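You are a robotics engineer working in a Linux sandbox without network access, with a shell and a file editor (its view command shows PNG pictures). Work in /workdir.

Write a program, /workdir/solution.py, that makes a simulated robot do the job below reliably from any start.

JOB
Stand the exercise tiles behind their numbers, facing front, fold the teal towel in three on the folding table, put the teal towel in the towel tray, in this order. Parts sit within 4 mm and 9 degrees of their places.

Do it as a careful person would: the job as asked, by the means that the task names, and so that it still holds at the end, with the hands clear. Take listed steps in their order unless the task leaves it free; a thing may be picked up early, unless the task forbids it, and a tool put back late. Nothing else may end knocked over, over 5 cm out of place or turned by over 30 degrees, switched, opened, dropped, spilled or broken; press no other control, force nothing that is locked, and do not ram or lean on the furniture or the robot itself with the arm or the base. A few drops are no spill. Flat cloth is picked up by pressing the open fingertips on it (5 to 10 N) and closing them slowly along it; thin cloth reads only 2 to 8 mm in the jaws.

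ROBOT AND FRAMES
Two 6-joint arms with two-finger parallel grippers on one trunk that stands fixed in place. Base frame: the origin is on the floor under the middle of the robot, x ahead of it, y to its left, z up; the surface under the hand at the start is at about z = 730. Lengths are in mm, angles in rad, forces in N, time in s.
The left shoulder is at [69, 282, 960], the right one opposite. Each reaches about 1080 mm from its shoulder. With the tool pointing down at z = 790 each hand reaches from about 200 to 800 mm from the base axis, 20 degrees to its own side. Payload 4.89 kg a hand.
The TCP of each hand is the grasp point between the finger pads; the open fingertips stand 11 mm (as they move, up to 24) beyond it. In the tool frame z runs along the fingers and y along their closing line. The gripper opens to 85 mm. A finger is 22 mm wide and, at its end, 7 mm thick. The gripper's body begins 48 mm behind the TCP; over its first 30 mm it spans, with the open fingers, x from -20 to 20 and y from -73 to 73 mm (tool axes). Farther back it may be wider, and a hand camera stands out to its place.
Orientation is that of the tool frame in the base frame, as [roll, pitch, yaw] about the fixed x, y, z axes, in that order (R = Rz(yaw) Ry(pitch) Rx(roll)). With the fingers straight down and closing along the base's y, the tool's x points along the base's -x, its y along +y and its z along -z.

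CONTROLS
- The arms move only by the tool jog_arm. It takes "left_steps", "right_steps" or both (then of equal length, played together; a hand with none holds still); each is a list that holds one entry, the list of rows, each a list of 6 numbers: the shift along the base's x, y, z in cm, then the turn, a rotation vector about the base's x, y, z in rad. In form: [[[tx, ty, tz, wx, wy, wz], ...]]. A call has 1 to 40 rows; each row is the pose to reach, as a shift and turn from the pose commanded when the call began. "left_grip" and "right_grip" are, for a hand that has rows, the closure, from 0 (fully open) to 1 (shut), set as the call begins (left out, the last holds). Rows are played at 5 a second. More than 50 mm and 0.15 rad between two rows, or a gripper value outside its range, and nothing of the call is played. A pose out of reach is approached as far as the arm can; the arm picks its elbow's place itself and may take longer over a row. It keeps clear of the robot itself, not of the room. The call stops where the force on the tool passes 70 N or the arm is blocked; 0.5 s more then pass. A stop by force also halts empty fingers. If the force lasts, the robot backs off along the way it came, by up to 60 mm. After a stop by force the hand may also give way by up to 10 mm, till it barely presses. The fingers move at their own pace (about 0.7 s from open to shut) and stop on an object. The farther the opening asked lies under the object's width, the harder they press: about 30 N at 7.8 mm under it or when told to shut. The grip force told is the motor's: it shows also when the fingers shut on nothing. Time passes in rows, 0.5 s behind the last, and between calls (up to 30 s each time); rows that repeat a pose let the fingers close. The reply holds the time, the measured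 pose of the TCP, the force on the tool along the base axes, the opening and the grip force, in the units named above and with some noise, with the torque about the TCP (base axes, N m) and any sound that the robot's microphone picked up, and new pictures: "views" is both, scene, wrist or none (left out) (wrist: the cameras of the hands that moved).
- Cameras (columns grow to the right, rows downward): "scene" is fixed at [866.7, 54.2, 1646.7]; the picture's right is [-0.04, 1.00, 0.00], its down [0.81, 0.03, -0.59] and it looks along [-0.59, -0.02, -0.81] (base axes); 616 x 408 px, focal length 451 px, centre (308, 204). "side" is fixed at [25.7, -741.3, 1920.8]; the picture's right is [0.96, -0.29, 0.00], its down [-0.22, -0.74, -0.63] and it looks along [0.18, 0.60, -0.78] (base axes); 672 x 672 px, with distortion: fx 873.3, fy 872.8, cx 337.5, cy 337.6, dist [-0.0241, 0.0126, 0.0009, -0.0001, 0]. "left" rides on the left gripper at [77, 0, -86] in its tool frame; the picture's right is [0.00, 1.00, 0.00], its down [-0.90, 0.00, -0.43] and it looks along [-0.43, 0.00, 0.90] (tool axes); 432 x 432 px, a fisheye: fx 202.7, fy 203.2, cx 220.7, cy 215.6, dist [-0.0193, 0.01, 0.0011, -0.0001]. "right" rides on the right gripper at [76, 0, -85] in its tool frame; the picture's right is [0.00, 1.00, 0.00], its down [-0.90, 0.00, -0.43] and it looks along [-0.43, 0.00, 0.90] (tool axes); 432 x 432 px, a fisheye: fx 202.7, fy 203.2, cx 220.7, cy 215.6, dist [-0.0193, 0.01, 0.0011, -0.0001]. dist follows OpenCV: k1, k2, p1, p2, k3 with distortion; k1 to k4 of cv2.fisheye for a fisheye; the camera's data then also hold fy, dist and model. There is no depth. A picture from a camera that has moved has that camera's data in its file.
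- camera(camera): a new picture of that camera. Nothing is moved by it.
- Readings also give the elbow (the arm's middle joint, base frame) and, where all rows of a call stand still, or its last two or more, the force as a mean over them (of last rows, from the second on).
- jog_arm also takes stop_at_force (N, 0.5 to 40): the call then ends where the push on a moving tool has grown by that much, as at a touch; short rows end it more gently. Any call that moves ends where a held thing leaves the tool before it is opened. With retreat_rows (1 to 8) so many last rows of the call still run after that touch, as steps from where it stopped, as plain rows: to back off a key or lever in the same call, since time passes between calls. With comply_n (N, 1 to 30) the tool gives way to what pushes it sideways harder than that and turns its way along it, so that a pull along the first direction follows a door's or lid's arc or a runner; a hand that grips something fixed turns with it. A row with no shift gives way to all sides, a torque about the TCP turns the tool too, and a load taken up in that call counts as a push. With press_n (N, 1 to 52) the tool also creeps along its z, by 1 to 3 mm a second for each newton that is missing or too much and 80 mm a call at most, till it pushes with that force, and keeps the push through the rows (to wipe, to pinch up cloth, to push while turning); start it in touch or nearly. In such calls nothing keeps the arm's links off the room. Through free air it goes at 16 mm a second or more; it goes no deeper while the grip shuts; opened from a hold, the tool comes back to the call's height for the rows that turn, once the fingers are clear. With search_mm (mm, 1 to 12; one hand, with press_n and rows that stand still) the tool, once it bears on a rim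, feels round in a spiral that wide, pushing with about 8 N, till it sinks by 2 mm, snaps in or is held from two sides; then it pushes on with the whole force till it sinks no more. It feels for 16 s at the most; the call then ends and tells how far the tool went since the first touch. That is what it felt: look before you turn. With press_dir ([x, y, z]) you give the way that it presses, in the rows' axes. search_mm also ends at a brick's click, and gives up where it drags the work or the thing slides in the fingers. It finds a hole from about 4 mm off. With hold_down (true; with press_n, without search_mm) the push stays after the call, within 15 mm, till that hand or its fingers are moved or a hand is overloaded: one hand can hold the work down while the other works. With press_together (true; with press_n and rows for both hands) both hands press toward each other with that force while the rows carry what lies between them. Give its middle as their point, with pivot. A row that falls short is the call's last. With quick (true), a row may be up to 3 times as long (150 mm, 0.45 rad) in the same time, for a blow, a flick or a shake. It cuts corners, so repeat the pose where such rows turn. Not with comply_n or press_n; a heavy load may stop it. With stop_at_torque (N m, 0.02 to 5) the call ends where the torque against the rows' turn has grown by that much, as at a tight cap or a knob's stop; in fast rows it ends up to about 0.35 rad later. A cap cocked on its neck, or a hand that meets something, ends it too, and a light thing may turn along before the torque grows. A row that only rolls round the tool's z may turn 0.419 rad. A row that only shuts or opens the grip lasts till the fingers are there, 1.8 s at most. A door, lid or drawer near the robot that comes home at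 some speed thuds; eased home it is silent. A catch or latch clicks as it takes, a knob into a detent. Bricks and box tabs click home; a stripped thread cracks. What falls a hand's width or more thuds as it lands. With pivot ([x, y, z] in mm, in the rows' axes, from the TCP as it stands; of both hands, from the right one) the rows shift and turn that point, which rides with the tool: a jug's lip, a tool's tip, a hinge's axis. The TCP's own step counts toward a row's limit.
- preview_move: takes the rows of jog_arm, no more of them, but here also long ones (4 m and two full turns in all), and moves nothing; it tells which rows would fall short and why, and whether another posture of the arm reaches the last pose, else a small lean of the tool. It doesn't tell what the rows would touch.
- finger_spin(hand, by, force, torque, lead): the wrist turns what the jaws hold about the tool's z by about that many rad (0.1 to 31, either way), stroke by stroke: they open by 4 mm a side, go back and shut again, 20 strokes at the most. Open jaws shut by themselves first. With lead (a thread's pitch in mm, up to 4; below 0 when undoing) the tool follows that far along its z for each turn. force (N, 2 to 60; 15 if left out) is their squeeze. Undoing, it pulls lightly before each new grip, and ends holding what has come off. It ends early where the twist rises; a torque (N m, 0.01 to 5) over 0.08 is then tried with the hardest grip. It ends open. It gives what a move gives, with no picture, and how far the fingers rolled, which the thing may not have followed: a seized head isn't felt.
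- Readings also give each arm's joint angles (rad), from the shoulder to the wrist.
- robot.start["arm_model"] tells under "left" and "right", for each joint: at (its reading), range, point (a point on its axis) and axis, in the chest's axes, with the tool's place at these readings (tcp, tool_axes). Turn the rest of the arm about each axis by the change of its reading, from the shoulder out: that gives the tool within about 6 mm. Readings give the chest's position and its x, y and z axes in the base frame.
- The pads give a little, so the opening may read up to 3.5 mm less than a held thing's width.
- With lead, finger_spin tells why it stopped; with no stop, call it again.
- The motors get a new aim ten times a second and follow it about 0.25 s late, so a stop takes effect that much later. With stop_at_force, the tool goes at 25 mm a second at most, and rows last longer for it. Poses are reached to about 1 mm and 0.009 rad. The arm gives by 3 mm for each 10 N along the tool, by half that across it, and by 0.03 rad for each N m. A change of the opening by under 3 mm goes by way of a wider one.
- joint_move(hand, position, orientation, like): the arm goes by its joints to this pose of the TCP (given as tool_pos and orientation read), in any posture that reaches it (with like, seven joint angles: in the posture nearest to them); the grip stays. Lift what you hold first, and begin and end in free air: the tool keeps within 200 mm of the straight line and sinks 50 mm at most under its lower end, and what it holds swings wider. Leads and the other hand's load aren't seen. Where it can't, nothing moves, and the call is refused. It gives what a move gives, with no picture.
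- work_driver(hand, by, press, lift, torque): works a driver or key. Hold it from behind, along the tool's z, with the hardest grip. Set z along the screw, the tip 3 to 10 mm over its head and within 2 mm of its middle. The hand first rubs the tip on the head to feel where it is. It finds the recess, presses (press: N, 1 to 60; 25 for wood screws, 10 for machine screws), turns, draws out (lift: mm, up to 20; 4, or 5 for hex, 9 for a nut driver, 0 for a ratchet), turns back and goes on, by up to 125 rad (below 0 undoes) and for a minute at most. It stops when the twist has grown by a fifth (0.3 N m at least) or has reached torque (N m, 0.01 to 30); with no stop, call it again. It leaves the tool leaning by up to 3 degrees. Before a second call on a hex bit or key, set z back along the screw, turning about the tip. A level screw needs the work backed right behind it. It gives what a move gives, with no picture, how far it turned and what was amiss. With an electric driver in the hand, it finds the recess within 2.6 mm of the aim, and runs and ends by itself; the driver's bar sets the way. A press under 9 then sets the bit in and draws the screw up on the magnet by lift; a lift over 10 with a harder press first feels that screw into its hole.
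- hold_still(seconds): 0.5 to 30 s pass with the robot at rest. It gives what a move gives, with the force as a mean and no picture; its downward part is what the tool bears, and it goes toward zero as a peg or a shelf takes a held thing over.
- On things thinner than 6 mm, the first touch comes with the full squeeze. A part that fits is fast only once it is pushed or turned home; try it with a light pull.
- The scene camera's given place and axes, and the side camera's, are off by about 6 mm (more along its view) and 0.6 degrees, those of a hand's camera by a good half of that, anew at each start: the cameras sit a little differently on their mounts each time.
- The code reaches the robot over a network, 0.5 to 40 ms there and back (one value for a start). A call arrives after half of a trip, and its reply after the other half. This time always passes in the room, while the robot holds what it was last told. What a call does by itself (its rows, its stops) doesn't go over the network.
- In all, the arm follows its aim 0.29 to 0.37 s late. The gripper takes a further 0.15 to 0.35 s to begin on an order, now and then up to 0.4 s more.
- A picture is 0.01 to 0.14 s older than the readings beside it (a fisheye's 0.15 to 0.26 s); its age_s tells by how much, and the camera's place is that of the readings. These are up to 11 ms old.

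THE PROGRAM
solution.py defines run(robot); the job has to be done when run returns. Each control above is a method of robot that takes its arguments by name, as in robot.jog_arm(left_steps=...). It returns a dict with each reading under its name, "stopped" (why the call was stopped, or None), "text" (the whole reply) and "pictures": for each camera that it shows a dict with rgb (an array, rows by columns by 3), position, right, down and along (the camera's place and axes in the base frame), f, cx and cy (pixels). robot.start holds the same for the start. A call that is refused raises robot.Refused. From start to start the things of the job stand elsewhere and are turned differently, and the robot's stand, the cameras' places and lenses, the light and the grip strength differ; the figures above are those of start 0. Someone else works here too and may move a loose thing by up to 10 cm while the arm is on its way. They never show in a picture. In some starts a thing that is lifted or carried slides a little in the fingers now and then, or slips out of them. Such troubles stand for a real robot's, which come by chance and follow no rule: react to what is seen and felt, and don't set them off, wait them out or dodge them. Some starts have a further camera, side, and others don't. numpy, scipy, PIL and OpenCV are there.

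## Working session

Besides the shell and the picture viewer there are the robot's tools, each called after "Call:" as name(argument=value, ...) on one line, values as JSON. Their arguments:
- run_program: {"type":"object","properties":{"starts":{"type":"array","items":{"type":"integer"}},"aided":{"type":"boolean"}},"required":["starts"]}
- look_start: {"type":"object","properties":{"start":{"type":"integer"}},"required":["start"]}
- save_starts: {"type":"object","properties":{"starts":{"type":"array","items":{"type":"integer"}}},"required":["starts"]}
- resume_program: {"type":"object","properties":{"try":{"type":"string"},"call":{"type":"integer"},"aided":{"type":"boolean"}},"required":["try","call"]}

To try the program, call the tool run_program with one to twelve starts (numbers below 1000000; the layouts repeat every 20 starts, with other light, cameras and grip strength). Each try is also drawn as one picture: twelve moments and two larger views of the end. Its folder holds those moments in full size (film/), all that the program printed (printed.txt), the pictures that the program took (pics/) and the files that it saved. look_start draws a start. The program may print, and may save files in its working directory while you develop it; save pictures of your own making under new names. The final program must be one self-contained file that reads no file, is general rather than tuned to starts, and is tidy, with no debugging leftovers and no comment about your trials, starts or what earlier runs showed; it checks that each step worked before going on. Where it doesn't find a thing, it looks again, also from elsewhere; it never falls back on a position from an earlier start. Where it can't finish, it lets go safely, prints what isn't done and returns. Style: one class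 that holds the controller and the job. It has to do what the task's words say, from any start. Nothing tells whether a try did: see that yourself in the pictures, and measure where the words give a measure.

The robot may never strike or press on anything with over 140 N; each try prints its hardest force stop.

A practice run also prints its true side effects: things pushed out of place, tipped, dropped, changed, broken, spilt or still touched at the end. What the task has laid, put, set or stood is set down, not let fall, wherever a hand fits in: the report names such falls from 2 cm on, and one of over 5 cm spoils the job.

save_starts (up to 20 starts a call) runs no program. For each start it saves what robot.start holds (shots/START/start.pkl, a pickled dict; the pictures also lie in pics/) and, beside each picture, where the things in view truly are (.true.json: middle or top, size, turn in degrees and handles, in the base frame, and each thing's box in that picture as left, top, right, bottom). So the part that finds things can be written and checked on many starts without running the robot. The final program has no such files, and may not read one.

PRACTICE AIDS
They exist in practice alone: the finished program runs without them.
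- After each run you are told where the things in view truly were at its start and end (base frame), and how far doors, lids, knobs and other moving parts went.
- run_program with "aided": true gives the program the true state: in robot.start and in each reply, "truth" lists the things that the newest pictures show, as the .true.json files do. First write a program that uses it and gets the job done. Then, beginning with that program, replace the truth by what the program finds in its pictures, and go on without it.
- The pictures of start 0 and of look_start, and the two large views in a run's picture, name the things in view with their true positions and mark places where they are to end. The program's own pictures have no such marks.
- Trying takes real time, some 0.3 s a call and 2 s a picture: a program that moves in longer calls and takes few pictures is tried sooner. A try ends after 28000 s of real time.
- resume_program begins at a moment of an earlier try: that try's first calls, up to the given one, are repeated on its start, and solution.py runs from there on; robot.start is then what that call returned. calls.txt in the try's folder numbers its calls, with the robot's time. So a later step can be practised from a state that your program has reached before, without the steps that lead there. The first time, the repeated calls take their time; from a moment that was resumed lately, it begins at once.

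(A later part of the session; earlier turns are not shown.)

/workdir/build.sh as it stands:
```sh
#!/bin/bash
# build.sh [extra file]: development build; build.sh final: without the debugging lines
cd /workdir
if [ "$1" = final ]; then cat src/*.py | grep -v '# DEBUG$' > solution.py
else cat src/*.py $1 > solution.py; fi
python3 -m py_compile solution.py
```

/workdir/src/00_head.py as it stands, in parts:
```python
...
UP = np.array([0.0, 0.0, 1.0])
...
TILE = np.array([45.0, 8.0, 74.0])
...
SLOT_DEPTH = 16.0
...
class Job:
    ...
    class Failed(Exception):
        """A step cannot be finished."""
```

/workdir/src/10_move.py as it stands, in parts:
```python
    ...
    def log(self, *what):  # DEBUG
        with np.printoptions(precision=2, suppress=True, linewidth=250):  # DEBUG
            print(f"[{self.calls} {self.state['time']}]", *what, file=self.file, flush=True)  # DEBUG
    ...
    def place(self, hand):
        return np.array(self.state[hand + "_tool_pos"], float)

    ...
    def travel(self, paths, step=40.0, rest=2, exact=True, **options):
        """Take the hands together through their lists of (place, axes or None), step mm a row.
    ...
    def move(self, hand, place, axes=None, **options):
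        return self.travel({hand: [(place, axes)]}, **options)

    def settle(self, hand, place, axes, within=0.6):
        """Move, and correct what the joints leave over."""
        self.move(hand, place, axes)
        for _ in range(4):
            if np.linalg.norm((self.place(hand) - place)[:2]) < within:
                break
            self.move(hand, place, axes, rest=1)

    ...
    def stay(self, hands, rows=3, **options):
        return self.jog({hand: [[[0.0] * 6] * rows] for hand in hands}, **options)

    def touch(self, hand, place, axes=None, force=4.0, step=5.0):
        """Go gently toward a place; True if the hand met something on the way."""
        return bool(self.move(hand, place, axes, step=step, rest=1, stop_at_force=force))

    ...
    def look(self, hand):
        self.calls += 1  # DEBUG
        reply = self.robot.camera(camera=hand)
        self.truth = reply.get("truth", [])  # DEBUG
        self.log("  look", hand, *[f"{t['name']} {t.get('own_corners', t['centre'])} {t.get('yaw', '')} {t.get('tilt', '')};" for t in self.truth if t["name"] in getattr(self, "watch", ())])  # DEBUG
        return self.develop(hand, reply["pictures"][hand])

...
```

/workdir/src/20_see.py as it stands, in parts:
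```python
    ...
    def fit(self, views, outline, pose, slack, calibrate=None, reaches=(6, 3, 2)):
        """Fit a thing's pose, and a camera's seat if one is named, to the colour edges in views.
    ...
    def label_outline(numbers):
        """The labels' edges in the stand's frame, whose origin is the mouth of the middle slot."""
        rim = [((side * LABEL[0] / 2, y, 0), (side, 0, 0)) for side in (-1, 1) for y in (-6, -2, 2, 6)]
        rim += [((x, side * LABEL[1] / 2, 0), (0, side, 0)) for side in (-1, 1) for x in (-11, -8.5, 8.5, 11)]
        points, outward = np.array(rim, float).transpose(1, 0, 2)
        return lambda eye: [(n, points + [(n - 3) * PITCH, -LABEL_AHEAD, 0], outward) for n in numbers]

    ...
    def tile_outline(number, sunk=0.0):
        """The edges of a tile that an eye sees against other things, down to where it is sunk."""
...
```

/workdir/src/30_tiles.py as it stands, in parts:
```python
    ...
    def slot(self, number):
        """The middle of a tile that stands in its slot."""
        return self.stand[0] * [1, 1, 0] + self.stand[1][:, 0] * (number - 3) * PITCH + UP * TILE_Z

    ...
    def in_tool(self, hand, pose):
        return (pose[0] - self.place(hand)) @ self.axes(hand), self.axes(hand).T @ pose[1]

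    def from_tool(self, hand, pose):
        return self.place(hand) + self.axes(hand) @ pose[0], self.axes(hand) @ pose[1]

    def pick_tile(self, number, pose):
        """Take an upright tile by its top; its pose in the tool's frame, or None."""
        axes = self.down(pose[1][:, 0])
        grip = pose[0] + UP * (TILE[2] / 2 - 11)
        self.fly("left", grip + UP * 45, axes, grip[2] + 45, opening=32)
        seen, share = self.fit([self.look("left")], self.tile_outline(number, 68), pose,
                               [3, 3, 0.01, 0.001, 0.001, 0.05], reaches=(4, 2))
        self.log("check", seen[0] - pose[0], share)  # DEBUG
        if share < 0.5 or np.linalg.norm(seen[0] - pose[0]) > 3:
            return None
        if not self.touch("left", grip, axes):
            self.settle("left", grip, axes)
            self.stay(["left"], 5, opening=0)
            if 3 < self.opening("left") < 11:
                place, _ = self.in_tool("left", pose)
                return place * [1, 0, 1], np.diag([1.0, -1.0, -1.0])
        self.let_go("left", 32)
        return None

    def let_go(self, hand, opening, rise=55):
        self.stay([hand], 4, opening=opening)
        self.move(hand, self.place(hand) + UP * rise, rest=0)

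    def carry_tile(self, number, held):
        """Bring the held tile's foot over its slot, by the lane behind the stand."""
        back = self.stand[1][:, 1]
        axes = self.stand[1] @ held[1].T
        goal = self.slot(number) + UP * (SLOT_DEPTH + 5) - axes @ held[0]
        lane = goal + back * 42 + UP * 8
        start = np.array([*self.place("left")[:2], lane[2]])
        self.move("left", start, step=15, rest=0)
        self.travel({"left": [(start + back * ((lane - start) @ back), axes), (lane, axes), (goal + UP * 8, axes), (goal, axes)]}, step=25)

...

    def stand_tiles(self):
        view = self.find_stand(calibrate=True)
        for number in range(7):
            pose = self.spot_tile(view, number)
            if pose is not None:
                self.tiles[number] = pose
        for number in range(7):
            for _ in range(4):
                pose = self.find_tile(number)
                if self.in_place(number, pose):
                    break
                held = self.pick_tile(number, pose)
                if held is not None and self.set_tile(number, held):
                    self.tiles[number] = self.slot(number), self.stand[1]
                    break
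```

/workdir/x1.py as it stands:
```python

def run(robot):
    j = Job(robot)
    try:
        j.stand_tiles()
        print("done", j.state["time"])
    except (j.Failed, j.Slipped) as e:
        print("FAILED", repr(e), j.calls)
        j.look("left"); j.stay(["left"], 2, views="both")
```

Call:
resume_program(try="009_start0", call=64)

```text
start 0: the program ran to its end; ended at 190 s after 70 calls; force stops 0; side effects: ex tile3 is still touched; picture: runs/011_start0/film.png
truly, at the start (base frame, mm): exercise stand middle [517.0, 91.0, 743.0], turned -92.0 degrees; exercise tile middle [605.0, 93.0, 777.0], turned -92.0 degrees; exercise tile middle [601.0, -13.0, 777.0], turned -92.0 degrees; exercise tile middle [612.0, 305.0, 777.0], turned -92.0 degrees; exercise tile middle [603.0, 40.0, 777.0], turned -92.0 degrees; exercise tile middle [610.0, 252.0, 777.0], turned -92.0 degrees; exercise tile middle [607.0, 146.0, 777.0], turned -92.0 degrees; exercise tile middle [609.0, 199.0, 777.0], turned -92.0 degrees; teal towel middle [351.0, -201.0, 750.0], its own corners [[349.0, -227.0, 733.0], [418.0, -303.0, 737.0], [436.0, -81.0, 743.0], [172.0, -141.0, 733.0]], 33% lying open; folding table top [585.0, -345.0, 730.0], turned -90.0 degrees; towel tray top [345.0, 175.0, 735.0], turned -90.0 degrees; thumb nut middle [637.0, 455.0, 737.0], turned -90.0 degrees; press cap middle [688.0, 455.0, 738.0], turned -90.0 degrees; thumb nut middle [583.0, 455.0, 737.0], turned -90.0 degrees; press cap middle [736.0, 455.0, 738.0], turned -90.0 degrees; tile holder middle [603.0, 146.0, 743.0], turned -92.0 degrees
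truly, at the end (base frame, mm): exercise stand middle [515.0, 91.0, 743.0], turned -92.0 degrees; exercise tile middle [524.0, 250.0, 777.0], turned -92.0 degrees; exercise tile middle [522.0, 198.0, 777.0], turned -92.0 degrees; exercise tile middle [528.0, 152.0, 798.0], turned -92.0 degrees; exercise tile middle [604.0, 40.0, 777.0], turned -92.0 degrees; exercise tile middle [611.0, 252.0, 777.0], turned -92.0 degrees; exercise tile middle [607.0, 146.0, 777.0], turned -92.0 degrees; exercise tile middle [609.0, 199.0, 777.0], turned -92.0 degrees; teal towel middle [351.0, -201.0, 750.0], its own corners [[349.0, -227.0, 733.0], [418.0, -303.0, 737.0], [436.0, -81.0, 743.0], [172.0, -141.0, 733.0]], 33% lying open; folding table top [585.0, -345.0, 730.0], turned -90.0 degrees; towel tray top [345.0, 175.0, 735.0], turned -90.0 degrees; tile holder middle [603.0, 146.0, 743.0], turned -92.0 degrees; towel tray middle [345.0, 175.0, 745.0], turned -90.0 degrees; thumb nut middle [529.0, 455.0, 737.0], turned -90.0 degrees; thumb nut middle [475.0, 455.0, 737.0], turned -90.0 degrees; thumb nut middle [583.0, 455.0, 737.0], turned -90.0 degrees
2.5 0
     [ 3.   0.8 -5.4] [-1.13  1.01  4.42] lever 26
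     [ 2.3  0.5 -5.5] [-0.4 -1.6  5.1] lever 16
     [ 1.3  0.6 -5.3] [-0.6 -0.6  3.2] lever 44
     [ 0.3  0.6 -5.3] [-0.5 -2.   4.7] lever 29
     [ -1.1   0.3 -12.1] [-0.1  0.3 -0.2] lever 38
   t 7.1
-2.5 0
     [-2.2  0.5 -5.2] [-1.41  0.46  4.34] lever 9
     [-2.8  0.4 -5.2] [-0.6 -3.3  5.4] lever -33
     [-4.   0.4 -4.9] [-0.6 -2.   2.3] lever -38
     [-4.8  0.4 -5.3] [-1.9 -1.5  2.9] lever -23
     [-5.7  0.3 -5. ] [-1.1 -1.8  5.5] lever -11
     [-7.   0.4 -5.2] [-0.7 -1.6  2.8] lever -25
     [-7.8  0.8 -5.1] [-0.8 -2.8  2.9] lever -64
     [-8.9  0.5 -5.2] [ 0.2 -2.   3.2] lever -29
     [-9.3  0.3 -5.2] [-1.1 -2.6  5.2] lever -26
   t 12.8
5 1
     [ 5.6  2.4 -4. ] [-1.07  0.62  3.77] lever 20
     [ 4.7  1.9 -4.3] [-2.8 -2.8  4.7] lever -10
     [ 4.2  1.9 -4.5] [-3.2 -1.3  5.8] lever 8
     [ 2.9  1.9 -4.6] [-2.7 -1.2  3.4] lever 13
     [ 2.5  1.9 -4.7] [-3.5 -1.8  2.3] lever -2
     [ 1.1  1.8 -4.7] [-2.5 -1.6  2.2] lever 5
     [-0.3  1.9 -5. ] [-4.1 -1.3  4.9] lever 10
     [-0.8  1.9 -5. ] [-2.6 -2.4  3.2] lever -3
     [-2.   1.7 -4.9] [-4.  -1.6  2.1] lever 19
   t 12.9
-5 -1.5
     [-5.  -1.1 -5.2] [1.59 0.13 3.33] lever -16
     [-4.5 -1.1 -5.4] [1.2 1.6 4.3] lever -18
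     [-4.  -1.2 -5. ] [1.5 1.9 4.7] lever -19
     [-2.  -1.4 -5.2] [2.8 0.8 4.6] lever -21
     [-1.2 -1.2 -5.2] [1.4 1.4 5.9] lever -29
     [ 0.4 -1.3 -9.1] [1.2 0.7 1. ] lever 15
     [  0.6  -1.2 -11.9] [ 1.3  2.7 -0.4] lever 21
   t 10.0
0 2.5
     [-0.8  4.2 -3. ] [-0.69  0.38  4.73] lever -4
     [-0.1  4.4 -3.2] [0.4 1.1 5.2] lever 12
     [ 0.8  4.1 -3.1] [-0.1  0.9  2.6] lever 7
     [ 1.9  4.2 -3.2] [0.9 1.1 3.1] lever 20
     [ 2.8  4.1 -3.2] [0.5 0.  3.7] lever -2
     [ 3.8  4.1 -3.1] [0.1 0.8 2.7] lever 4
     [ 4.9  4.4 -3. ] [0.  2.8 6.5] lever 21
     [ 5.6  4.3 -3.1] [0.6 0.9 2.7] lever 6
     [ 6.6  4.4 -3.2] [0.1 1.9 3.9] lever 33
   t 12.9
0 -2.5
     [  0.   -2.7 -11.7] [ 0.28  0.04 -0.19] lever -7
   t 1.4
0 4
     [-0.7  4.4 -3.2] [-0.75  0.68  4.21] lever 17
     [-1.1  4.8 -3.3] [-0.2 -0.7  3.1] lever 2
     [-2.2  4.5 -3. ] [-0.2 -1.1  4.6] lever 1
     [-3.8  5.  -3.1] [ 0.  -0.5  3.1] lever 0
     [-4.8  4.8 -3.2] [ 0.8 -1.8  2.9] lever -28
     [-6.   4.7 -3.2] [-0.2 -1.3  1.4] lever -80
     [-6.6  4.8 -3. ] [-1.1 -1.1  2.9] lever -28
     [-7.3  5.  -3.2] [-1.4 -1.3  2.8] lever -27
     [-8.2  4.8 -3.1] [ 0.5 -1.   2.7] lever -23
   t 12.8
```

```bash
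cd /workdir && python3 - <<'E'
p='src/30_tiles.py'; s=open(p).read()
a=s.index("    def carry_tile"); b=s.index("    def stand_tiles")
s=s[:a]+'''    def over_slot(self, number, held, height):
        """The hand's pose that holds the tile upright, this far above its seat."""
        axes = self.stand[1] @ held[1].T
        return self.slot(number) + UP * height - axes @ held[0], axes

    def carry_tile(self, number, held):
        """Bring the held tile over its slot, by the lane behind the stand."""
        back = self.stand[1][:, 1]
        goal, axes = self.over_slot(number, held, SLOT_DEPTH + 16)
        lane = goal + back * 42
        start = np.array([*self.place("left")[:2], lane[2]])
        self.move("left", start, step=15, rest=0)
        self.travel({"left": [(start + back * ((lane - start) @ back), axes), (lane, axes), (goal, axes)]},
                    step=25, rest=3)

    def set_tile(self, number, held):
        """Stand the held tile in its slot."""
        self.carry_tile(number, held)
        for _ in range(6):
            view = self.look("left")
            stand, share = self.fit([view], self.label_outline(range(max(number - 1, 0), min(number + 3, 7))),
                                    self.stand, [3, 3, 0.01, 0.001, 0.001, 0.003], reaches=(6, 3, 2))
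            tile, fits = self.fit([view], self.tile_outline(number), self.from_tool("left", held),
                                  [2, 0.2, 3, 0.003, 0.08, 0.003], reaches=(14, 8, 4, 2))
            seen = self.in_tool("left", tile)
            self.log("over slot", number + 1, "stand", (stand[0] - self.stand[0]) @ stand[1], share, "held", seen[0] - held[0], Rotation.from_matrix(seen[1] @ held[1].T).as_rotvec() * 57, fits, "at", tile[0], [(t["centre"], t["tilt"]) for t in self.truth if t["name"] == "exercise tile" and np.linalg.norm(t["centre"] - tile[0]) < 25])  # DEBUG
            if share < 0.5:
                raise self.Failed("stand moved")
            self.stand = stand
            feet = [place - axes[:, 2] * TILE[2] / 2 for place, axes in (seen, held)]
            if np.linalg.norm(feet[0] - feet[1]) > 2.5:
                held = seen
            home, axes = self.over_slot(number, held, 0)
            self.move("left", home + UP * (SLOT_DEPTH + 5), axes, step=8)
            if np.linalg.norm((self.place("left") - home)[:2]) > 0.8:
                self.move("left", home + UP * (SLOT_DEPTH + 3), axes)
            self.touch("left", home - UP * 4, axes, force=3, step=2.5)
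            self.log("in", (self.place("left") - home) @ self.stand[1])  # DEBUG
            if self.place("left")[2] > home[2] + 7:
                self.stay(["left"], 2, press_n=5, search_mm=3.5)
                self.log("search", (self.place("left") - home) @ self.stand[1])  # DEBUG
            if self.place("left")[2] < home[2] + 7:
                self.let_go("left", 28)
                return True
            self.move("left", self.place("left") + UP * 12, step=8, rest=3)
        raise self.Failed(f"tile {number + 1} does not go into its slot")

'''+s[b:]
s=s.replace('self.settle("left", grip, axes)','self.settle("left", grip, axes, 1.3)')
open(p,'w').write(s)
E
./build.sh x1.py
```

```text
(no output)
```

Call:
run_program(starts=[0,1,2,3,4,5,6,7,8,9], aided=true)

```text
start 0: the program ran to its end; ended at 191 s after 116 calls; force stops 0; side effects: none; picture: runs/012_start0/film.png
truly, at the start (base frame, mm): exercise stand middle [517.0, 91.0, 743.0], turned -92.0 degrees; exercise tile middle [605.0, 93.0, 777.0], turned -92.0 degrees; exercise tile middle [601.0, -13.0, 777.0], turned -92.0 degrees; exercise tile middle [612.0, 305.0, 777.0], turned -92.0 degrees; exercise tile middle [603.0, 40.0, 777.0], turned -92.0 degrees; exercise tile middle [610.0, 252.0, 777.0], turned -92.0 degrees; exercise tile middle [607.0, 146.0, 777.0], turned -92.0 degrees; exercise tile middle [609.0, 199.0, 777.0], turned -92.0 degrees; teal towel middle [351.0, -201.0, 750.0], its own corners [[349.0, -227.0, 733.0], [418.0, -303.0, 737.0], [436.0, -81.0, 743.0], [172.0, -141.0, 733.0]], 33% lying open; folding table top [585.0, -345.0, 730.0], turned -90.0 degrees; towel tray top [345.0, 175.0, 735.0], turned -90.0 degrees; thumb nut middle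 [637.0, 455.0, 737.0], turned -90.0 degrees; press cap middle [688.0, 455.0, 738.0], turned -90.0 degrees; thumb nut middle [583.0, 455.0, 737.0], turned -90.0 degrees; press cap middle [736.0, 455.0, 738.0], turned -90.0 degrees; tile holder middle [603.0, 146.0, 743.0], turned -92.0 degrees
truly, at the end (base frame, mm): exercise stand middle [518.0, 91.0, 743.0], turned -92.0 degrees; exercise tile middle [528.0, 251.0, 777.0], turned -92.0 degrees; exercise tile middle [526.0, 196.0, 777.0], turned -92.0 degrees; exercise tile middle [525.0, 143.0, 777.0], turned -93.0 degrees; exercise tile middle [523.0, 91.0, 777.0], turned -92.0 degrees; exercise tile middle [521.0, 38.0, 777.0], turned -92.0 degrees; exercise tile middle [518.0, -15.0, 777.0], turned -92.0 degrees; exercise tile middle [516.0, -68.0, 777.0], turned -92.0 degrees; teal towel middle [351.0, -201.0, 750.0], its own corners [[349.0, -227.0, 733.0], [418.0, -303.0, 737.0], [436.0, -81.0, 743.0], [172.0, -141.0, 733.0]], 33% lying open; folding table top [585.0, -345.0, 730.0], turned -90.0 degrees; towel tray top [345.0, 175.0, 735.0], turned -90.0 degrees; tile holder middle [604.0, 146.0, 743.0], turned -92.0 degrees; towel tray middle [345.0, 175.0, 745.0], turned -90.0 degrees; wash basket middle [806.0, -290.0, 772.0], turned -96.0 degrees; purple shorts middle [786.0, -418.0, 768.0], its own corners (two of the hem, then the upper outer ends) [[742.0, -403.0, 736.0], [738.0, -534.0, 736.0], [842.0, -543.0, 741.0], [883.0, -398.0, 737.0]], the middle of its top edge [799.0, -496.0, 736.0], 18% lying open
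done 191.0

start 1: the program ran to its end; ended at 202 s after 113 calls; force stops 0; side effects: none; picture: runs/012_start1/film.png
truly, at the start (base frame, mm): exercise stand middle [521.0, 149.0, 743.0], turned -94.0 degrees; exercise tile middle [617.0, 86.0, 777.0], turned -89.0 degrees; exercise tile middle [620.0, -20.0, 777.0], turned -89.0 degrees; exercise tile middle [612.0, 298.0, 777.0], turned -89.0 degrees; exercise tile middle [618.0, 33.0, 777.0], turned -89.0 degrees; exercise tile middle [613.0, 245.0, 777.0], turned -89.0 degrees; exercise tile middle [616.0, 139.0, 777.0], turned -89.0 degrees; exercise tile middle [614.0, 192.0, 777.0], turned -89.0 degrees; teal towel middle [351.0, -201.0, 750.0], its own corners [[349.0, -227.0, 733.0], [418.0, -303.0, 737.0], [436.0, -81.0, 743.0], [172.0, -141.0, 733.0]], 33% lying open; folding table top [585.0, -345.0, 730.0], turned -90.0 degrees; towel tray top [345.0, 175.0, 735.0], turned -90.0 degrees; tile holder middle [612.0, 139.0, 743.0], turned -89.0 degrees; thumb nut middle [637.0, 455.0, 737.0], turned -90.0 degrees; thumb nut middle [583.0, 455.0, 737.0], turned -90.0 degrees; press cap middle [688.0, 455.0, 738.0], turned -90.0 degrees; thumb nut middle [529.0, 455.0, 737.0], turned -90.0 degrees
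truly, at the end (base frame, mm): exercise stand middle [522.0, 147.0, 743.0], turned -93.0 degrees; exercise tile middle [535.0, 306.0, 777.0], turned -94.0 degrees; exercise tile middle [532.0, 253.0, 777.0], turned -93.0 degrees; exercise tile middle [529.0, 200.0, 777.0], turned -93.0 degrees; exercise tile middle [526.0, 146.0, 777.0], turned -94.0 degrees; exercise tile middle [523.0, 94.0, 777.0], turned -94.0 degrees; exercise tile middle [519.0, 41.0, 777.0], turned -93.0 degrees; exercise tile middle [517.0, -12.0, 777.0], turned -94.0 degrees; teal towel middle [351.0, -201.0, 750.0], its own corners [[349.0, -227.0, 733.0], [418.0, -303.0, 737.0], [436.0, -81.0, 743.0], [172.0, -141.0, 733.0]], 33% lying open; folding table top [585.0, -345.0, 730.0], turned -90.0 degrees; towel tray top [345.0, 175.0, 735.0], turned -90.0 degrees; tile holder middle [611.0, 139.0, 743.0], turned -88.0 degrees; towel tray middle [345.0, 175.0, 745.0], turned -90.0 degrees; wash basket middle [802.0, -246.0, 772.0], turned -85.0 degrees
done 201.9

start 2: the program ran to its end; ended at 186 s after 112 calls; force stops 0; side effects: none; picture: runs/012_start2/film.png
truly, at the start (base frame, mm): exercise stand middle [592.0, 14.0, 743.0], turned -93.0 degrees; exercise tile middle [684.0, 15.0, 777.0], turned -90.0 degrees; exercise tile middle [684.0, -91.0, 777.0], turned -90.0 degrees; exercise tile middle [684.0, 227.0, 777.0], turned -90.0 degrees; exercise tile middle [684.0, -38.0, 777.0], turned -90.0 degrees; exercise tile middle [684.0, 174.0, 777.0], turned -90.0 degrees; exercise tile middle [684.0, 68.0, 777.0], turned -90.0 degrees; exercise tile middle [684.0, 121.0, 777.0], turned -90.0 degrees; teal towel middle [401.0, -301.0, 750.0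], its own corners [[399.0, -327.0, 733.0], [468.0, -402.0, 737.0], [486.0, -181.0, 743.0], [222.0, -241.0, 733.0]], 33% lying open; folding table top [635.0, -445.0, 730.0], turned -90.0 degrees; towel tray top [395.0, 75.0, 735.0], turned -90.0 degrees; wash basket middle [869.0, -350.0, 772.0], turned -95.0 degrees; purple shorts middle [851.0, -478.0, 768.0], its own corners (two of the hem, then the upper outer ends) [[807.0, -464.0, 736.0], [805.0, -594.0, 736.0], [909.0, -602.0, 741.0], [947.0, -456.0, 737.0]], the middle of its top edge [865.0, -555.0, 736.0], 18% lying open; tile holder middle [680.0, 68.0, 743.0], turned -90.0 degrees; thumb nut middle [579.0, 355.0, 737.0], turned -90.0 degrees; thumb nut middle [525.0, 355.0, 737.0], turned -90.0 degrees
truly, at the end (base frame, mm): exercise stand middle [592.0, 14.0, 743.0], turned -93.0 degrees; exercise tile middle [606.0, 172.0, 777.0], turned -93.0 degrees; exercise tile middle [603.0, 119.0, 777.0], turned -93.0 degrees; exercise tile middle [600.0, 66.0, 777.0], turned -93.0 degrees; exercise tile middle [596.0, 13.0, 777.0], turned -93.0 degrees; exercise tile middle [592.0, -40.0, 777.0], turned -93.0 degrees; exercise tile middle [590.0, -93.0, 777.0], turned -93.0 degrees; exercise tile middle [587.0, -146.0, 777.0], turned -93.0 degrees; teal towel middle [401.0, -301.0, 750.0], its own corners [[399.0, -327.0, 733.0], [468.0, -402.0, 737.0], [486.0, -181.0, 743.0], [222.0, -241.0, 733.0]], 33% lying open; folding table top [635.0, -445.0, 730.0], turned -90.0 degrees; towel tray top [395.0, 75.0, 735.0], turned -90.0 degrees; tile holder middle [679.0, 68.0, 743.0], turned -90.0 degrees; towel tray middle [395.0, 75.0, 745.0], turned -90.0 degrees; wash basket middle [869.0, -350.0, 772.0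], turned -95.0 degrees; purple shorts middle [851.0, -478.0, 768.0], its own corners (two of the hem, then the upper outer ends) [[807.0, -464.0, 736.0], [805.0, -594.0, 736.0], [909.0, -602.0, 741.0], [947.0, -456.0, 737.0]], the middle of its top edge [865.0, -555.0, 736.0], 18% lying open
done 185.8

start 3: the program ran to its end; ended at 200 s after 115 calls; force stops 0; side effects: none; picture: runs/012_start3/film.png
truly, at the start (base frame, mm): exercise stand middle [513.0, 123.0, 743.0], turned -89.0 degrees; exercise tile middle [632.0, 87.0, 777.0], turned -88.0 degrees; exercise tile middle [635.0, -19.0, 777.0], turned -88.0 degrees; exercise tile middle [625.0, 298.0, 777.0], turned -88.0 degrees; exercise tile middle [633.0, 34.0, 777.0], turned -88.0 degrees; exercise tile middle [626.0, 245.0, 777.0], turned -88.0 degrees; exercise tile middle [630.0, 140.0, 777.0], turned -88.0 degrees; exercise tile middle [628.0, 193.0, 777.0], turned -88.0 degrees; teal towel middle [351.0, -201.0, 750.0], its own corners [[349.0, -227.0, 733.0], [418.0, -302.0, 737.0], [436.0, -81.0, 743.0], [172.0, -141.0, 733.0]], 33% lying open; folding table top [585.0, -345.0, 730.0], turned -90.0 degrees; towel tray top [345.0, 175.0, 735.0], turned -90.0 degrees; tile holder middle [626.0, 139.0, 743.0], turned -88.0 degrees; purple shorts middle [800.0, -357.0, 768.0], its own corners (two of the hem, then the upper outer ends) [[756.0, -343.0, 736.0], [756.0, -473.0, 736.0], [860.0, -479.0, 741.0], [896.0, -333.0, 737.0]], the middle of its top edge [816.0, -433.0, 736.0], 18% lying open; thumb nut middle [637.0, 455.0, 737.0], turned -90.0 degrees; thumb nut middle [583.0, 455.0, 737.0], turned -90.0 degrees; press cap middle [688.0, 455.0, 738.0],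 turned -90.0 degrees
truly, at the end (base frame, mm): exercise stand middle [511.0, 122.0, 743.0], turned -90.0 degrees; exercise tile middle [515.0, 281.0, 777.0], turned -89.0 degrees; exercise tile middle [515.0, 228.0, 777.0], turned -89.0 degrees; exercise tile middle [515.0, 174.0, 777.0], turned -89.0 degrees; exercise tile middle [515.0, 122.0, 777.0], turned -90.0 degrees; exercise tile middle [516.0, 69.0, 777.0], turned -90.0 degrees; exercise tile middle [516.0, 17.0, 777.0], turned -90.0 degrees; exercise tile middle [516.0, -36.0, 777.0], turned -90.0 degrees; teal towel middle [351.0, -201.0, 750.0], its own corners [[349.0, -227.0, 733.0], [418.0, -302.0, 737.0], [436.0, -81.0, 743.0], [172.0, -141.0, 733.0]], 33% lying open; folding table top [585.0, -345.0, 730.0], turned -90.0 degrees; towel tray top [345.0, 175.0, 735.0], turned -90.0 degrees; tile holder middle [626.0, 139.0, 743.0], turned -88.0 degrees; towel tray middle [345.0, 175.0, 745.0], turned -90.0 degrees; purple shorts middle [800.0, -357.0, 768.0], its own corners (two of the hem, then the upper outer ends) [[756.0, -343.0, 736.0], [756.0, -473.0, 736.0], [860.0, -479.0, 741.0], [896.0, -333.0, 737.0]], the middle of its top edge [816.0, -433.0, 736.0], 18% lying open; wash basket middle [816.0, -228.0, 772.0], turned -94.0 degrees
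done 199.6

start 4: the program ran to its end; ended at 241 s after 124 calls; force stops 0; side effects: none; picture: runs/012_start4/film.png
truly, at the start (base frame, mm): exercise stand middle [510.0, 55.0, 743.0], turned -88.0 degrees; exercise tile middle [613.0, 21.0, 777.0], turned -91.0 degrees; exercise tile middle [611.0, -85.0, 777.0], turned -91.0 degrees; exercise tile middle [619.0, 233.0, 777.0], turned -91.0 degrees; exercise tile middle [612.0, -32.0, 777.0], turned -91.0 degrees; exercise tile middle [617.0, 180.0, 777.0], turned -91.0 degrees; exercise tile middle [615.0, 74.0, 777.0], turned -91.0 degrees; exercise tile middle [616.0, 127.0, 777.0], turned -91.0 degrees; teal towel middle [351.0, -301.0, 750.0], its own corners [[349.0, -327.0, 733.0], [418.0, -403.0, 737.0], [436.0, -181.0, 743.0], [172.0, -241.0, 733.0]], 33% lying open; folding table top [585.0, -445.0, 730.0], turned -90.0 degrees; towel tray top [345.0, 75.0, 735.0], turned -90.0 degrees; tile holder middle [611.0, 74.0, 743.0], turned -91.0 degrees; thumb nut middle [529.0, 355.0, 737.0], turned -90.0 degrees; towel tray middle [345.0, 75.0, 745.0], turned -90.0 degrees; thumb nut middle [583.0, 355.0, 737.0], turned -90.0 degrees; purple shorts middle [790.0, -457.0, 768.0], its own corners (two of the hem, then the upper outer ends) [[745.0, -444.0, 736.0], [747.0, -575.0, 736.0], [851.0, -579.0, 741.0], [885.0, -433.0, 737.0]], the middle of its top edge [806.0, -534.0, 736.0], 18% lying open
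truly, at the end (base frame, mm): exercise stand middle [507.0, 62.0, 743.0], turned -88.0 degrees; exercise tile middle [506.0, 220.0, 777.0], turned -88.0 degrees; exercise tile middle [507.0, 167.0, 777.0], turned -88.0 degrees; exercise tile middle [509.0, 115.0, 777.0], turned -87.0 degrees; exercise tile middle [511.0, 63.0, 777.0], turned -88.0 degrees; exercise tile middle [512.0, 8.0, 777.0], turned -88.0 degrees; exercise tile middle [514.0, -44.0, 777.0], turned -88.0 degrees; exercise tile middle [516.0, -97.0, 777.0], turned -88.0 degrees; teal towel middle [351.0, -301.0, 750.0], its own corners [[349.0, -327.0, 733.0], [418.0, -403.0, 737.0], [436.0, -181.0, 743.0], [172.0, -241.0, 733.0]], 33% lying open; folding table top [585.0, -445.0, 730.0], turned -90.0 degrees; towel tray top [345.0, 75.0, 735.0], turned -90.0 degrees; tile holder middle [608.0, 74.0, 743.0], turned -91.0 degrees; towel tray middle [345.0, 75.0, 745.0], turned -90.0 degrees; purple shorts middle [790.0, -457.0, 768.0], its own corners (two of the hem, then the upper outer ends) [[745.0, -444.0, 736.0], [747.0, -575.0, 736.0], [851.0, -579.0, 741.0], [885.0, -433.0, 737.0]], the middle of its top edge [806.0, -534.0, 736.0], 18% lying open; wash basket middle [804.0, -329.0, 772.0], turned -93.0 degrees
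done 240.6

start 5: the program ran to its end; ended at 285 s after 139 calls; force stops 0; side effects: none; picture: runs/012_start5/film.png
truly, at the start (base frame, mm): exercise stand middle [520.0, 167.0, 743.0], turned -91.0 degrees; exercise tile middle [600.0, 117.0, 777.0], turned -90.0 degrees; exercise tile middle [601.0, 11.0, 777.0], turned -90.0 degrees; exercise tile middle [599.0, 329.0, 777.0], turned -90.0 degrees; exercise tile middle [601.0, 64.0, 777.0], turned -90.0 degrees; exercise tile middle [599.0, 276.0, 777.0], turned -90.0 degrees; exercise tile middle [600.0, 170.0, 777.0], turned -90.0 degrees; exercise tile middle [600.0, 223.0, 777.0], turned -90.0 degrees; teal towel middle [351.0, -201.0, 750.0], its own corners [[349.0, -227.0, 733.0], [418.0, -303.0, 737.0], [436.0, -81.0, 743.0], [172.0, -141.0, 733.0]], 33% lying open; folding table top [585.0, -345.0, 730.0], turned -90.0 degrees; towel tray top [345.0, 175.0, 735.0], turned -90.0 degrees; tile holder middle [596.0, 170.0, 743.0], turned -90.0 degrees; wash basket middle [823.0, -269.0, 772.0], turned -88.0 degrees; towel tray middle [345.0, 175.0, 745.0], turned -90.0 degrees; purple shorts middle [822.0, -399.0, 768.0], its own corners (two of the hem, then the upper outer ends) [[776.0, -390.0, 736.0], [790.0, -520.0, 736.0], [895.0, -514.0, 741.0], [914.0, -365.0, 737.0]], the middle of its top edge [845.0, -473.0, 736.0], 18% lying open; thumb nut middle [529.0, 455.0, 737.0], turned -90.0 degrees
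truly, at the end (base frame, mm): exercise stand middle [521.0, 157.0, 743.0], turned -93.0 degrees; exercise tile middle [533.0, 316.0, 777.0], turned -93.0 degrees; exercise tile middle [530.0, 262.0, 777.0], turned -93.0 degrees; exercise tile middle [527.0, 210.0, 777.0], turned -93.0 degrees; exercise tile middle [525.0, 157.0, 777.0], turned -93.0 degrees; exercise tile middle [523.0, 103.0, 777.0], turned -93.0 degrees; exercise tile middle [519.0, 51.0, 777.0], turned -93.0 degrees; exercise tile middle [518.0, -3.0, 777.0], turned -93.0 degrees; teal towel middle [351.0, -201.0, 750.0], its own corners [[349.0, -227.0, 733.0], [418.0, -303.0, 737.0], [436.0, -81.0, 743.0], [172.0, -141.0, 733.0]], 33% lying open; folding table top [585.0, -345.0, 730.0], turned -90.0 degrees; towel tray top [345.0, 175.0, 735.0], turned -90.0 degrees; tile holder middle [594.0, 170.0, 743.0], turned -90.0 degrees; towel tray middle [345.0, 175.0, 745.0], turned -90.0 degrees; wash basket middle [823.0, -269.0, 772.0], turned -88.0 degrees; purple shorts middle [822.0, -399.0, 768.0], its own corners (two of the hem, then the upper outer ends) [[776.0, -390.0, 736.0], [790.0, -520.0, 736.0], [895.0, -514.0, 741.0], [914.0, -365.0, 737.0]], the middle of its top edge [845.0, -473.0, 736.0], 18% lying open
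done 285.1

start 6: the program ran to its end; ended at 245 s after 119 calls; force stops 0; side effects: none; picture: runs/012_start6/film.png
truly, at the start (base frame, mm): exercise stand middle [521.0, 139.0, 743.0], turned -87.0 degrees; exercise tile middle [623.0, 105.0, 777.0], turned -87.0 degrees; exercise tile middle [628.0, 0.0, 777.0], turned -87.0 degrees; exercise tile middle [613.0, 317.0, 777.0], turned -87.0 degrees; exercise tile middle [625.0, 53.0, 777.0], turned -87.0 degrees; exercise tile middle [616.0, 264.0, 777.0], turned -87.0 degrees; exercise tile middle [621.0, 158.0, 777.0], turned -87.0 degrees; exercise tile middle [618.0, 211.0, 777.0], turned -87.0 degrees; teal towel middle [351.0, -201.0, 750.0], its own corners [[349.0, -227.0, 733.0], [418.0, -303.0, 737.0], [436.0, -81.0, 743.0], [172.0, -141.0, 733.0]], 33% lying open; folding table top [585.0, -345.0, 730.0], turned -90.0 degrees; towel tray top [345.0, 175.0, 735.0], turned -90.0 degrees; tile holder middle [617.0, 158.0, 743.0], turned -87.0 degrees; thumb nut middle [583.0, 455.0, 737.0], turned -90.0 degrees; thumb nut middle [637.0, 455.0, 737.0], turned -90.0 degrees; thumb nut middle [529.0, 455.0, 737.0], turned -90.0 degrees; press cap middle [688.0, 455.0, 738.0], turned -90.0 degrees
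truly, at the end (base frame, mm): exercise stand middle [518.0, 141.0, 743.0], turned -87.0 degrees; exercise tile middle [515.0, 299.0, 777.0], turned -87.0 degrees; exercise tile middle [517.0, 247.0, 777.0], turned -87.0 degrees; exercise tile middle [519.0, 193.0, 777.0], turned -87.0 degrees; exercise tile middle [522.0, 141.0, 777.0], turned -87.0 degrees; exercise tile middle [525.0, 88.0, 777.0], turned -87.0 degrees; exercise tile middle [527.0, 34.0, 777.0], turned -87.0 degrees; exercise tile middle [529.0, -19.0, 777.0], turned -87.0 degrees; teal towel middle [351.0, -201.0, 750.0], its own corners [[349.0, -227.0, 733.0], [418.0, -303.0, 737.0], [436.0, -81.0, 743.0], [172.0, -141.0, 733.0]], 33% lying open; folding table top [585.0, -345.0, 730.0], turned -90.0 degrees; towel tray top [345.0, 175.0, 735.0], turned -90.0 degrees; tile holder middle [617.0, 158.0, 743.0], turned -87.0 degrees; towel tray middle [345.0, 175.0, 745.0], turned -90.0 degrees; wash basket middle [814.0, -293.0, 772.0], turned -85.0 degrees; purple shorts middle [817.0, -423.0, 768.0], its own corners (two of the hem, then the upper outer ends) [[771.0, -416.0, 736.0], [791.0, -545.0, 736.0], [895.0, -535.0, 741.0], [908.0, -385.0, 737.0]], the middle of its top edge [844.0, -496.0, 736.0], 18% lying open
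done 245.3

start 7: the program ran to its end; ended at 196 s after 113 calls; force stops 0; side effects: none; picture: runs/012_start7/film.png
truly, at the start (base frame, mm): exercise stand middle [625.0, 194.0, 743.0], turned -88.0 degrees; exercise tile middle [716.0, 154.0, 777.0], turned -90.0 degrees; exercise tile middle [715.0, 48.0, 777.0], turned -90.0 degrees; exercise tile middle [717.0, 366.0, 777.0], turned -90.0 degrees; exercise tile middle [715.0, 101.0, 777.0], turned -90.0 degrees; exercise tile middle [717.0, 313.0, 777.0], turned -90.0 degrees; exercise tile middle [716.0, 207.0, 777.0], turned -90.0 degrees; exercise tile middle [716.0, 260.0, 777.0], turned -90.0 degrees; teal towel middle [451.0, -151.0, 750.0], its own corners [[449.0, -177.0, 733.0], [518.0, -253.0, 737.0], [536.0, -31.0, 743.0], [272.0, -91.0, 733.0]], 33% lying open; folding table top [685.0, -295.0, 730.0], turned -90.0 degrees; towel tray top [445.0, 225.0, 735.0], turned -90.0 degrees; thumb nut middle [629.0, 505.0, 737.0], turned -90.0 degrees; thumb nut middle [683.0, 505.0, 737.0], turned -90.0 degrees; thumb nut middle [575.0, 505.0, 737.0], turned -90.0 degrees; thumb nut middle [737.0, 505.0, 737.0], turned -90.0 degrees; keeper strip middle [700.0, 564.0, 746.0], turned -90.0 degrees
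truly, at the end (base frame, mm): exercise stand middle [623.0, 192.0, 743.0], turned -87.0 degrees; exercise tile middle [618.0, 350.0, 777.0], turned -86.0 degrees; exercise tile middle [620.0, 298.0, 777.0], turned -87.0 degrees; exercise tile middle [624.0, 246.0, 777.0], turned -87.0 degrees; exercise tile middle [627.0, 193.0, 777.0], turned -87.0 degrees; exercise tile middle [630.0, 139.0, 777.0], turned -86.0 degrees; exercise tile middle [634.0, 86.0, 777.0], turned -86.0 degrees; exercise tile middle [636.0, 33.0, 777.0], turned -86.0 degrees; teal towel middle [451.0, -151.0, 750.0], its own corners [[449.0, -177.0, 733.0], [518.0, -253.0, 737.0], [536.0, -31.0, 743.0], [272.0, -91.0, 733.0]], 33% lying open; folding table top [685.0, -295.0, 730.0], turned -90.0 degrees; towel tray top [445.0, 225.0, 735.0], turned -90.0 degrees; tile holder middle [711.0, 207.0, 743.0], turned -90.0 degrees; towel tray middle [445.0, 225.0, 745.0], turned -90.0 degrees; wash basket middle [892.0, -182.0, 772.0], turned -90.0 degrees; purple shorts middle [885.0, -311.0, 768.0], its own corners (two of the hem, then the upper outer ends) [[840.0, -301.0, 736.0], [849.0, -431.0, 736.0], [954.0, -429.0, 741.0], [979.0, -281.0, 737.0]], the middle of its top edge [906.0, -387.0, 736.0], 18% lying open
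done 196.3

start 8: the program ran to its end; ended at 191 s after 115 calls; force stops 0; side effects: none; picture: runs/012_start8/film.png
truly, at the start (base frame, mm): exercise stand middle [566.0, 155.0, 743.0], turned -90.0 degrees; exercise tile middle [663.0, 107.0, 777.0], turned -94.0 degrees; exercise tile middle [655.0, 2.0, 777.0], turned -94.0 degrees; exercise tile middle [680.0, 319.0, 777.0], turned -94.0 degrees; exercise tile middle [659.0, 54.0, 777.0], turned -94.0 degrees; exercise tile middle [676.0, 266.0, 777.0], turned -94.0 degrees; exercise tile middle [667.0, 160.0, 777.0], turned -94.0 degrees; exercise tile middle [671.0, 213.0, 777.0], turned -94.0 degrees; teal towel middle [401.0, -201.0, 750.0], its own corners [[399.0, -227.0, 733.0], [468.0, -303.0, 737.0], [486.0, -81.0, 743.0], [222.0, -141.0, 733.0]], 33% lying open; folding table top [635.0, -345.0, 730.0], turned -90.0 degrees; towel tray top [395.0, 175.0, 735.0], turned -90.0 degrees; towel tray middle [395.0, 175.0, 745.0], turned -90.0 degrees; tile holder middle [663.0, 160.0, 743.0], turned -94.0 degrees; wash basket middle [884.0, -285.0, 772.0], turned -87.0 degrees; thumb nut middle [525.0, 455.0, 737.0], turned -90.0 degrees; thumb nut middle [579.0, 455.0, 737.0], turned -90.0 degrees
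truly, at the end (base frame, mm): exercise stand middle [565.0, 155.0, 743.0], turned -90.0 degrees; exercise tile middle [568.0, 314.0, 777.0], turned -90.0 degrees; exercise tile middle [569.0, 262.0, 777.0], turned -90.0 degrees; exercise tile middle [570.0, 207.0, 777.0], turned -90.0 degrees; exercise tile middle [569.0, 156.0, 777.0], turned -90.0 degrees; exercise tile middle [569.0, 102.0, 777.0], turned -90.0 degrees; exercise tile middle [569.0, 50.0, 777.0], turned -90.0 degrees; exercise tile middle [569.0, -3.0, 777.0], turned -90.0 degrees; teal towel middle [401.0, -201.0, 750.0], its own corners [[399.0, -227.0, 733.0], [468.0, -303.0, 737.0], [486.0, -81.0, 743.0], [222.0, -141.0, 733.0]], 33% lying open; folding table top [635.0, -345.0, 730.0], turned -90.0 degrees; towel tray top [395.0, 175.0, 735.0], turned -90.0 degrees; tile holder middle [661.0, 161.0, 743.0], turned -94.0 degrees; towel tray middle [395.0, 175.0, 745.0], turned -90.0 degrees; wash basket middle [884.0, -285.0, 772.0], turned -87.0 degrees; purple shorts middle [884.0, -414.0, 768.0], its own corners (two of the hem, then the upper outer ends) [[838.0, -406.0, 736.0], [853.0, -535.0, 736.0], [957.0, -529.0, 741.0], [976.0, -380.0, 737.0]], the middle of its top edge [908.0, -489.0, 736.0], 18% lying open
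done 191.0

start 9: the program ran to its end; ended at 6 s after 5 calls; force stops 1, the hardest at 91 N; side effects: none; picture: runs/012_start9/film.png
truly, at the start (base frame, mm): exercise stand middle [512.0, 173.0, 743.0], turned -89.0 degrees; exercise tile middle [606.0, 220.0, 777.0], turned -94.0 degrees; exercise tile middle [598.0, 114.0, 777.0], turned -94.0 degrees; exercise tile middle [622.0, 432.0, 777.0], turned -94.0 degrees; exercise tile middle [602.0, 167.0, 777.0], turned -94.0 degrees; exercise tile middle [618.0, 379.0, 777.0], turned -94.0 degrees; exercise tile middle [610.0, 273.0, 777.0], turned -94.0 degrees; exercise tile middle [614.0, 326.0, 777.0], turned -94.0 degrees; teal towel middle [351.0, -101.0, 750.0], its own corners [[349.0, -127.0, 733.0], [418.0, -203.0, 737.0], [436.0, 19.0, 743.0], [172.0, -41.0, 733.0]], 33% lying open; folding table top [585.0, -245.0, 730.0], turned -90.0 degrees; towel tray top [345.0, 275.0, 735.0], turned -90.0 degrees; tile holder middle [606.0, 273.0, 743.0], turned -94.0 degrees; thumb nut middle [637.0, 555.0, 737.0], turned -90.0 degrees; press cap middle [688.0, 555.0, 738.0], turned -90.0 degrees; thumb nut middle [583.0, 555.0, 737.0], turned -90.0 degrees; press cap middle [736.0, 555.0, 738.0], turned -90.0 degrees
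truly, at the end (base frame, mm): exercise stand middle [512.0, 173.0, 743.0], turned -89.0 degrees; exercise tile middle [606.0, 220.0, 777.0], turned -94.0 degrees; exercise tile middle [598.0, 114.0, 777.0], turned -94.0 degrees; exercise tile middle [622.0, 432.0, 777.0], turned -94.0 degrees; exercise tile middle [602.0, 167.0, 777.0], turned -94.0 degrees; exercise tile middle [618.0, 379.0, 777.0], turned -94.0 degrees; exercise tile middle [610.0, 273.0, 777.0], turned -94.0 degrees; exercise tile middle [614.0, 326.0, 777.0], turned -94.0 degrees; teal towel middle [351.0, -101.0, 750.0], its own corners [[349.0, -127.0, 733.0], [418.0, -203.0, 737.0], [436.0, 19.0, 743.0], [172.0, -41.0, 733.0]], 33% lying open; folding table top [585.0, -245.0, 730.0], turned -90.0 degrees; towel tray top [345.0, 275.0, 735.0], turned -90.0 degrees; tile holder middle [606.0, 273.0, 743.0], turned -94.0 degrees; wash basket middle [847.0, -150.0, 772.0], turned -90.0 degrees
FAILED Failed('stopped in row 6 (right hand): the force on the tool passed its limit at 91 N (the readings are from after the stop) (hand on the other arm); the commanded pose is now the measured one') 3
```

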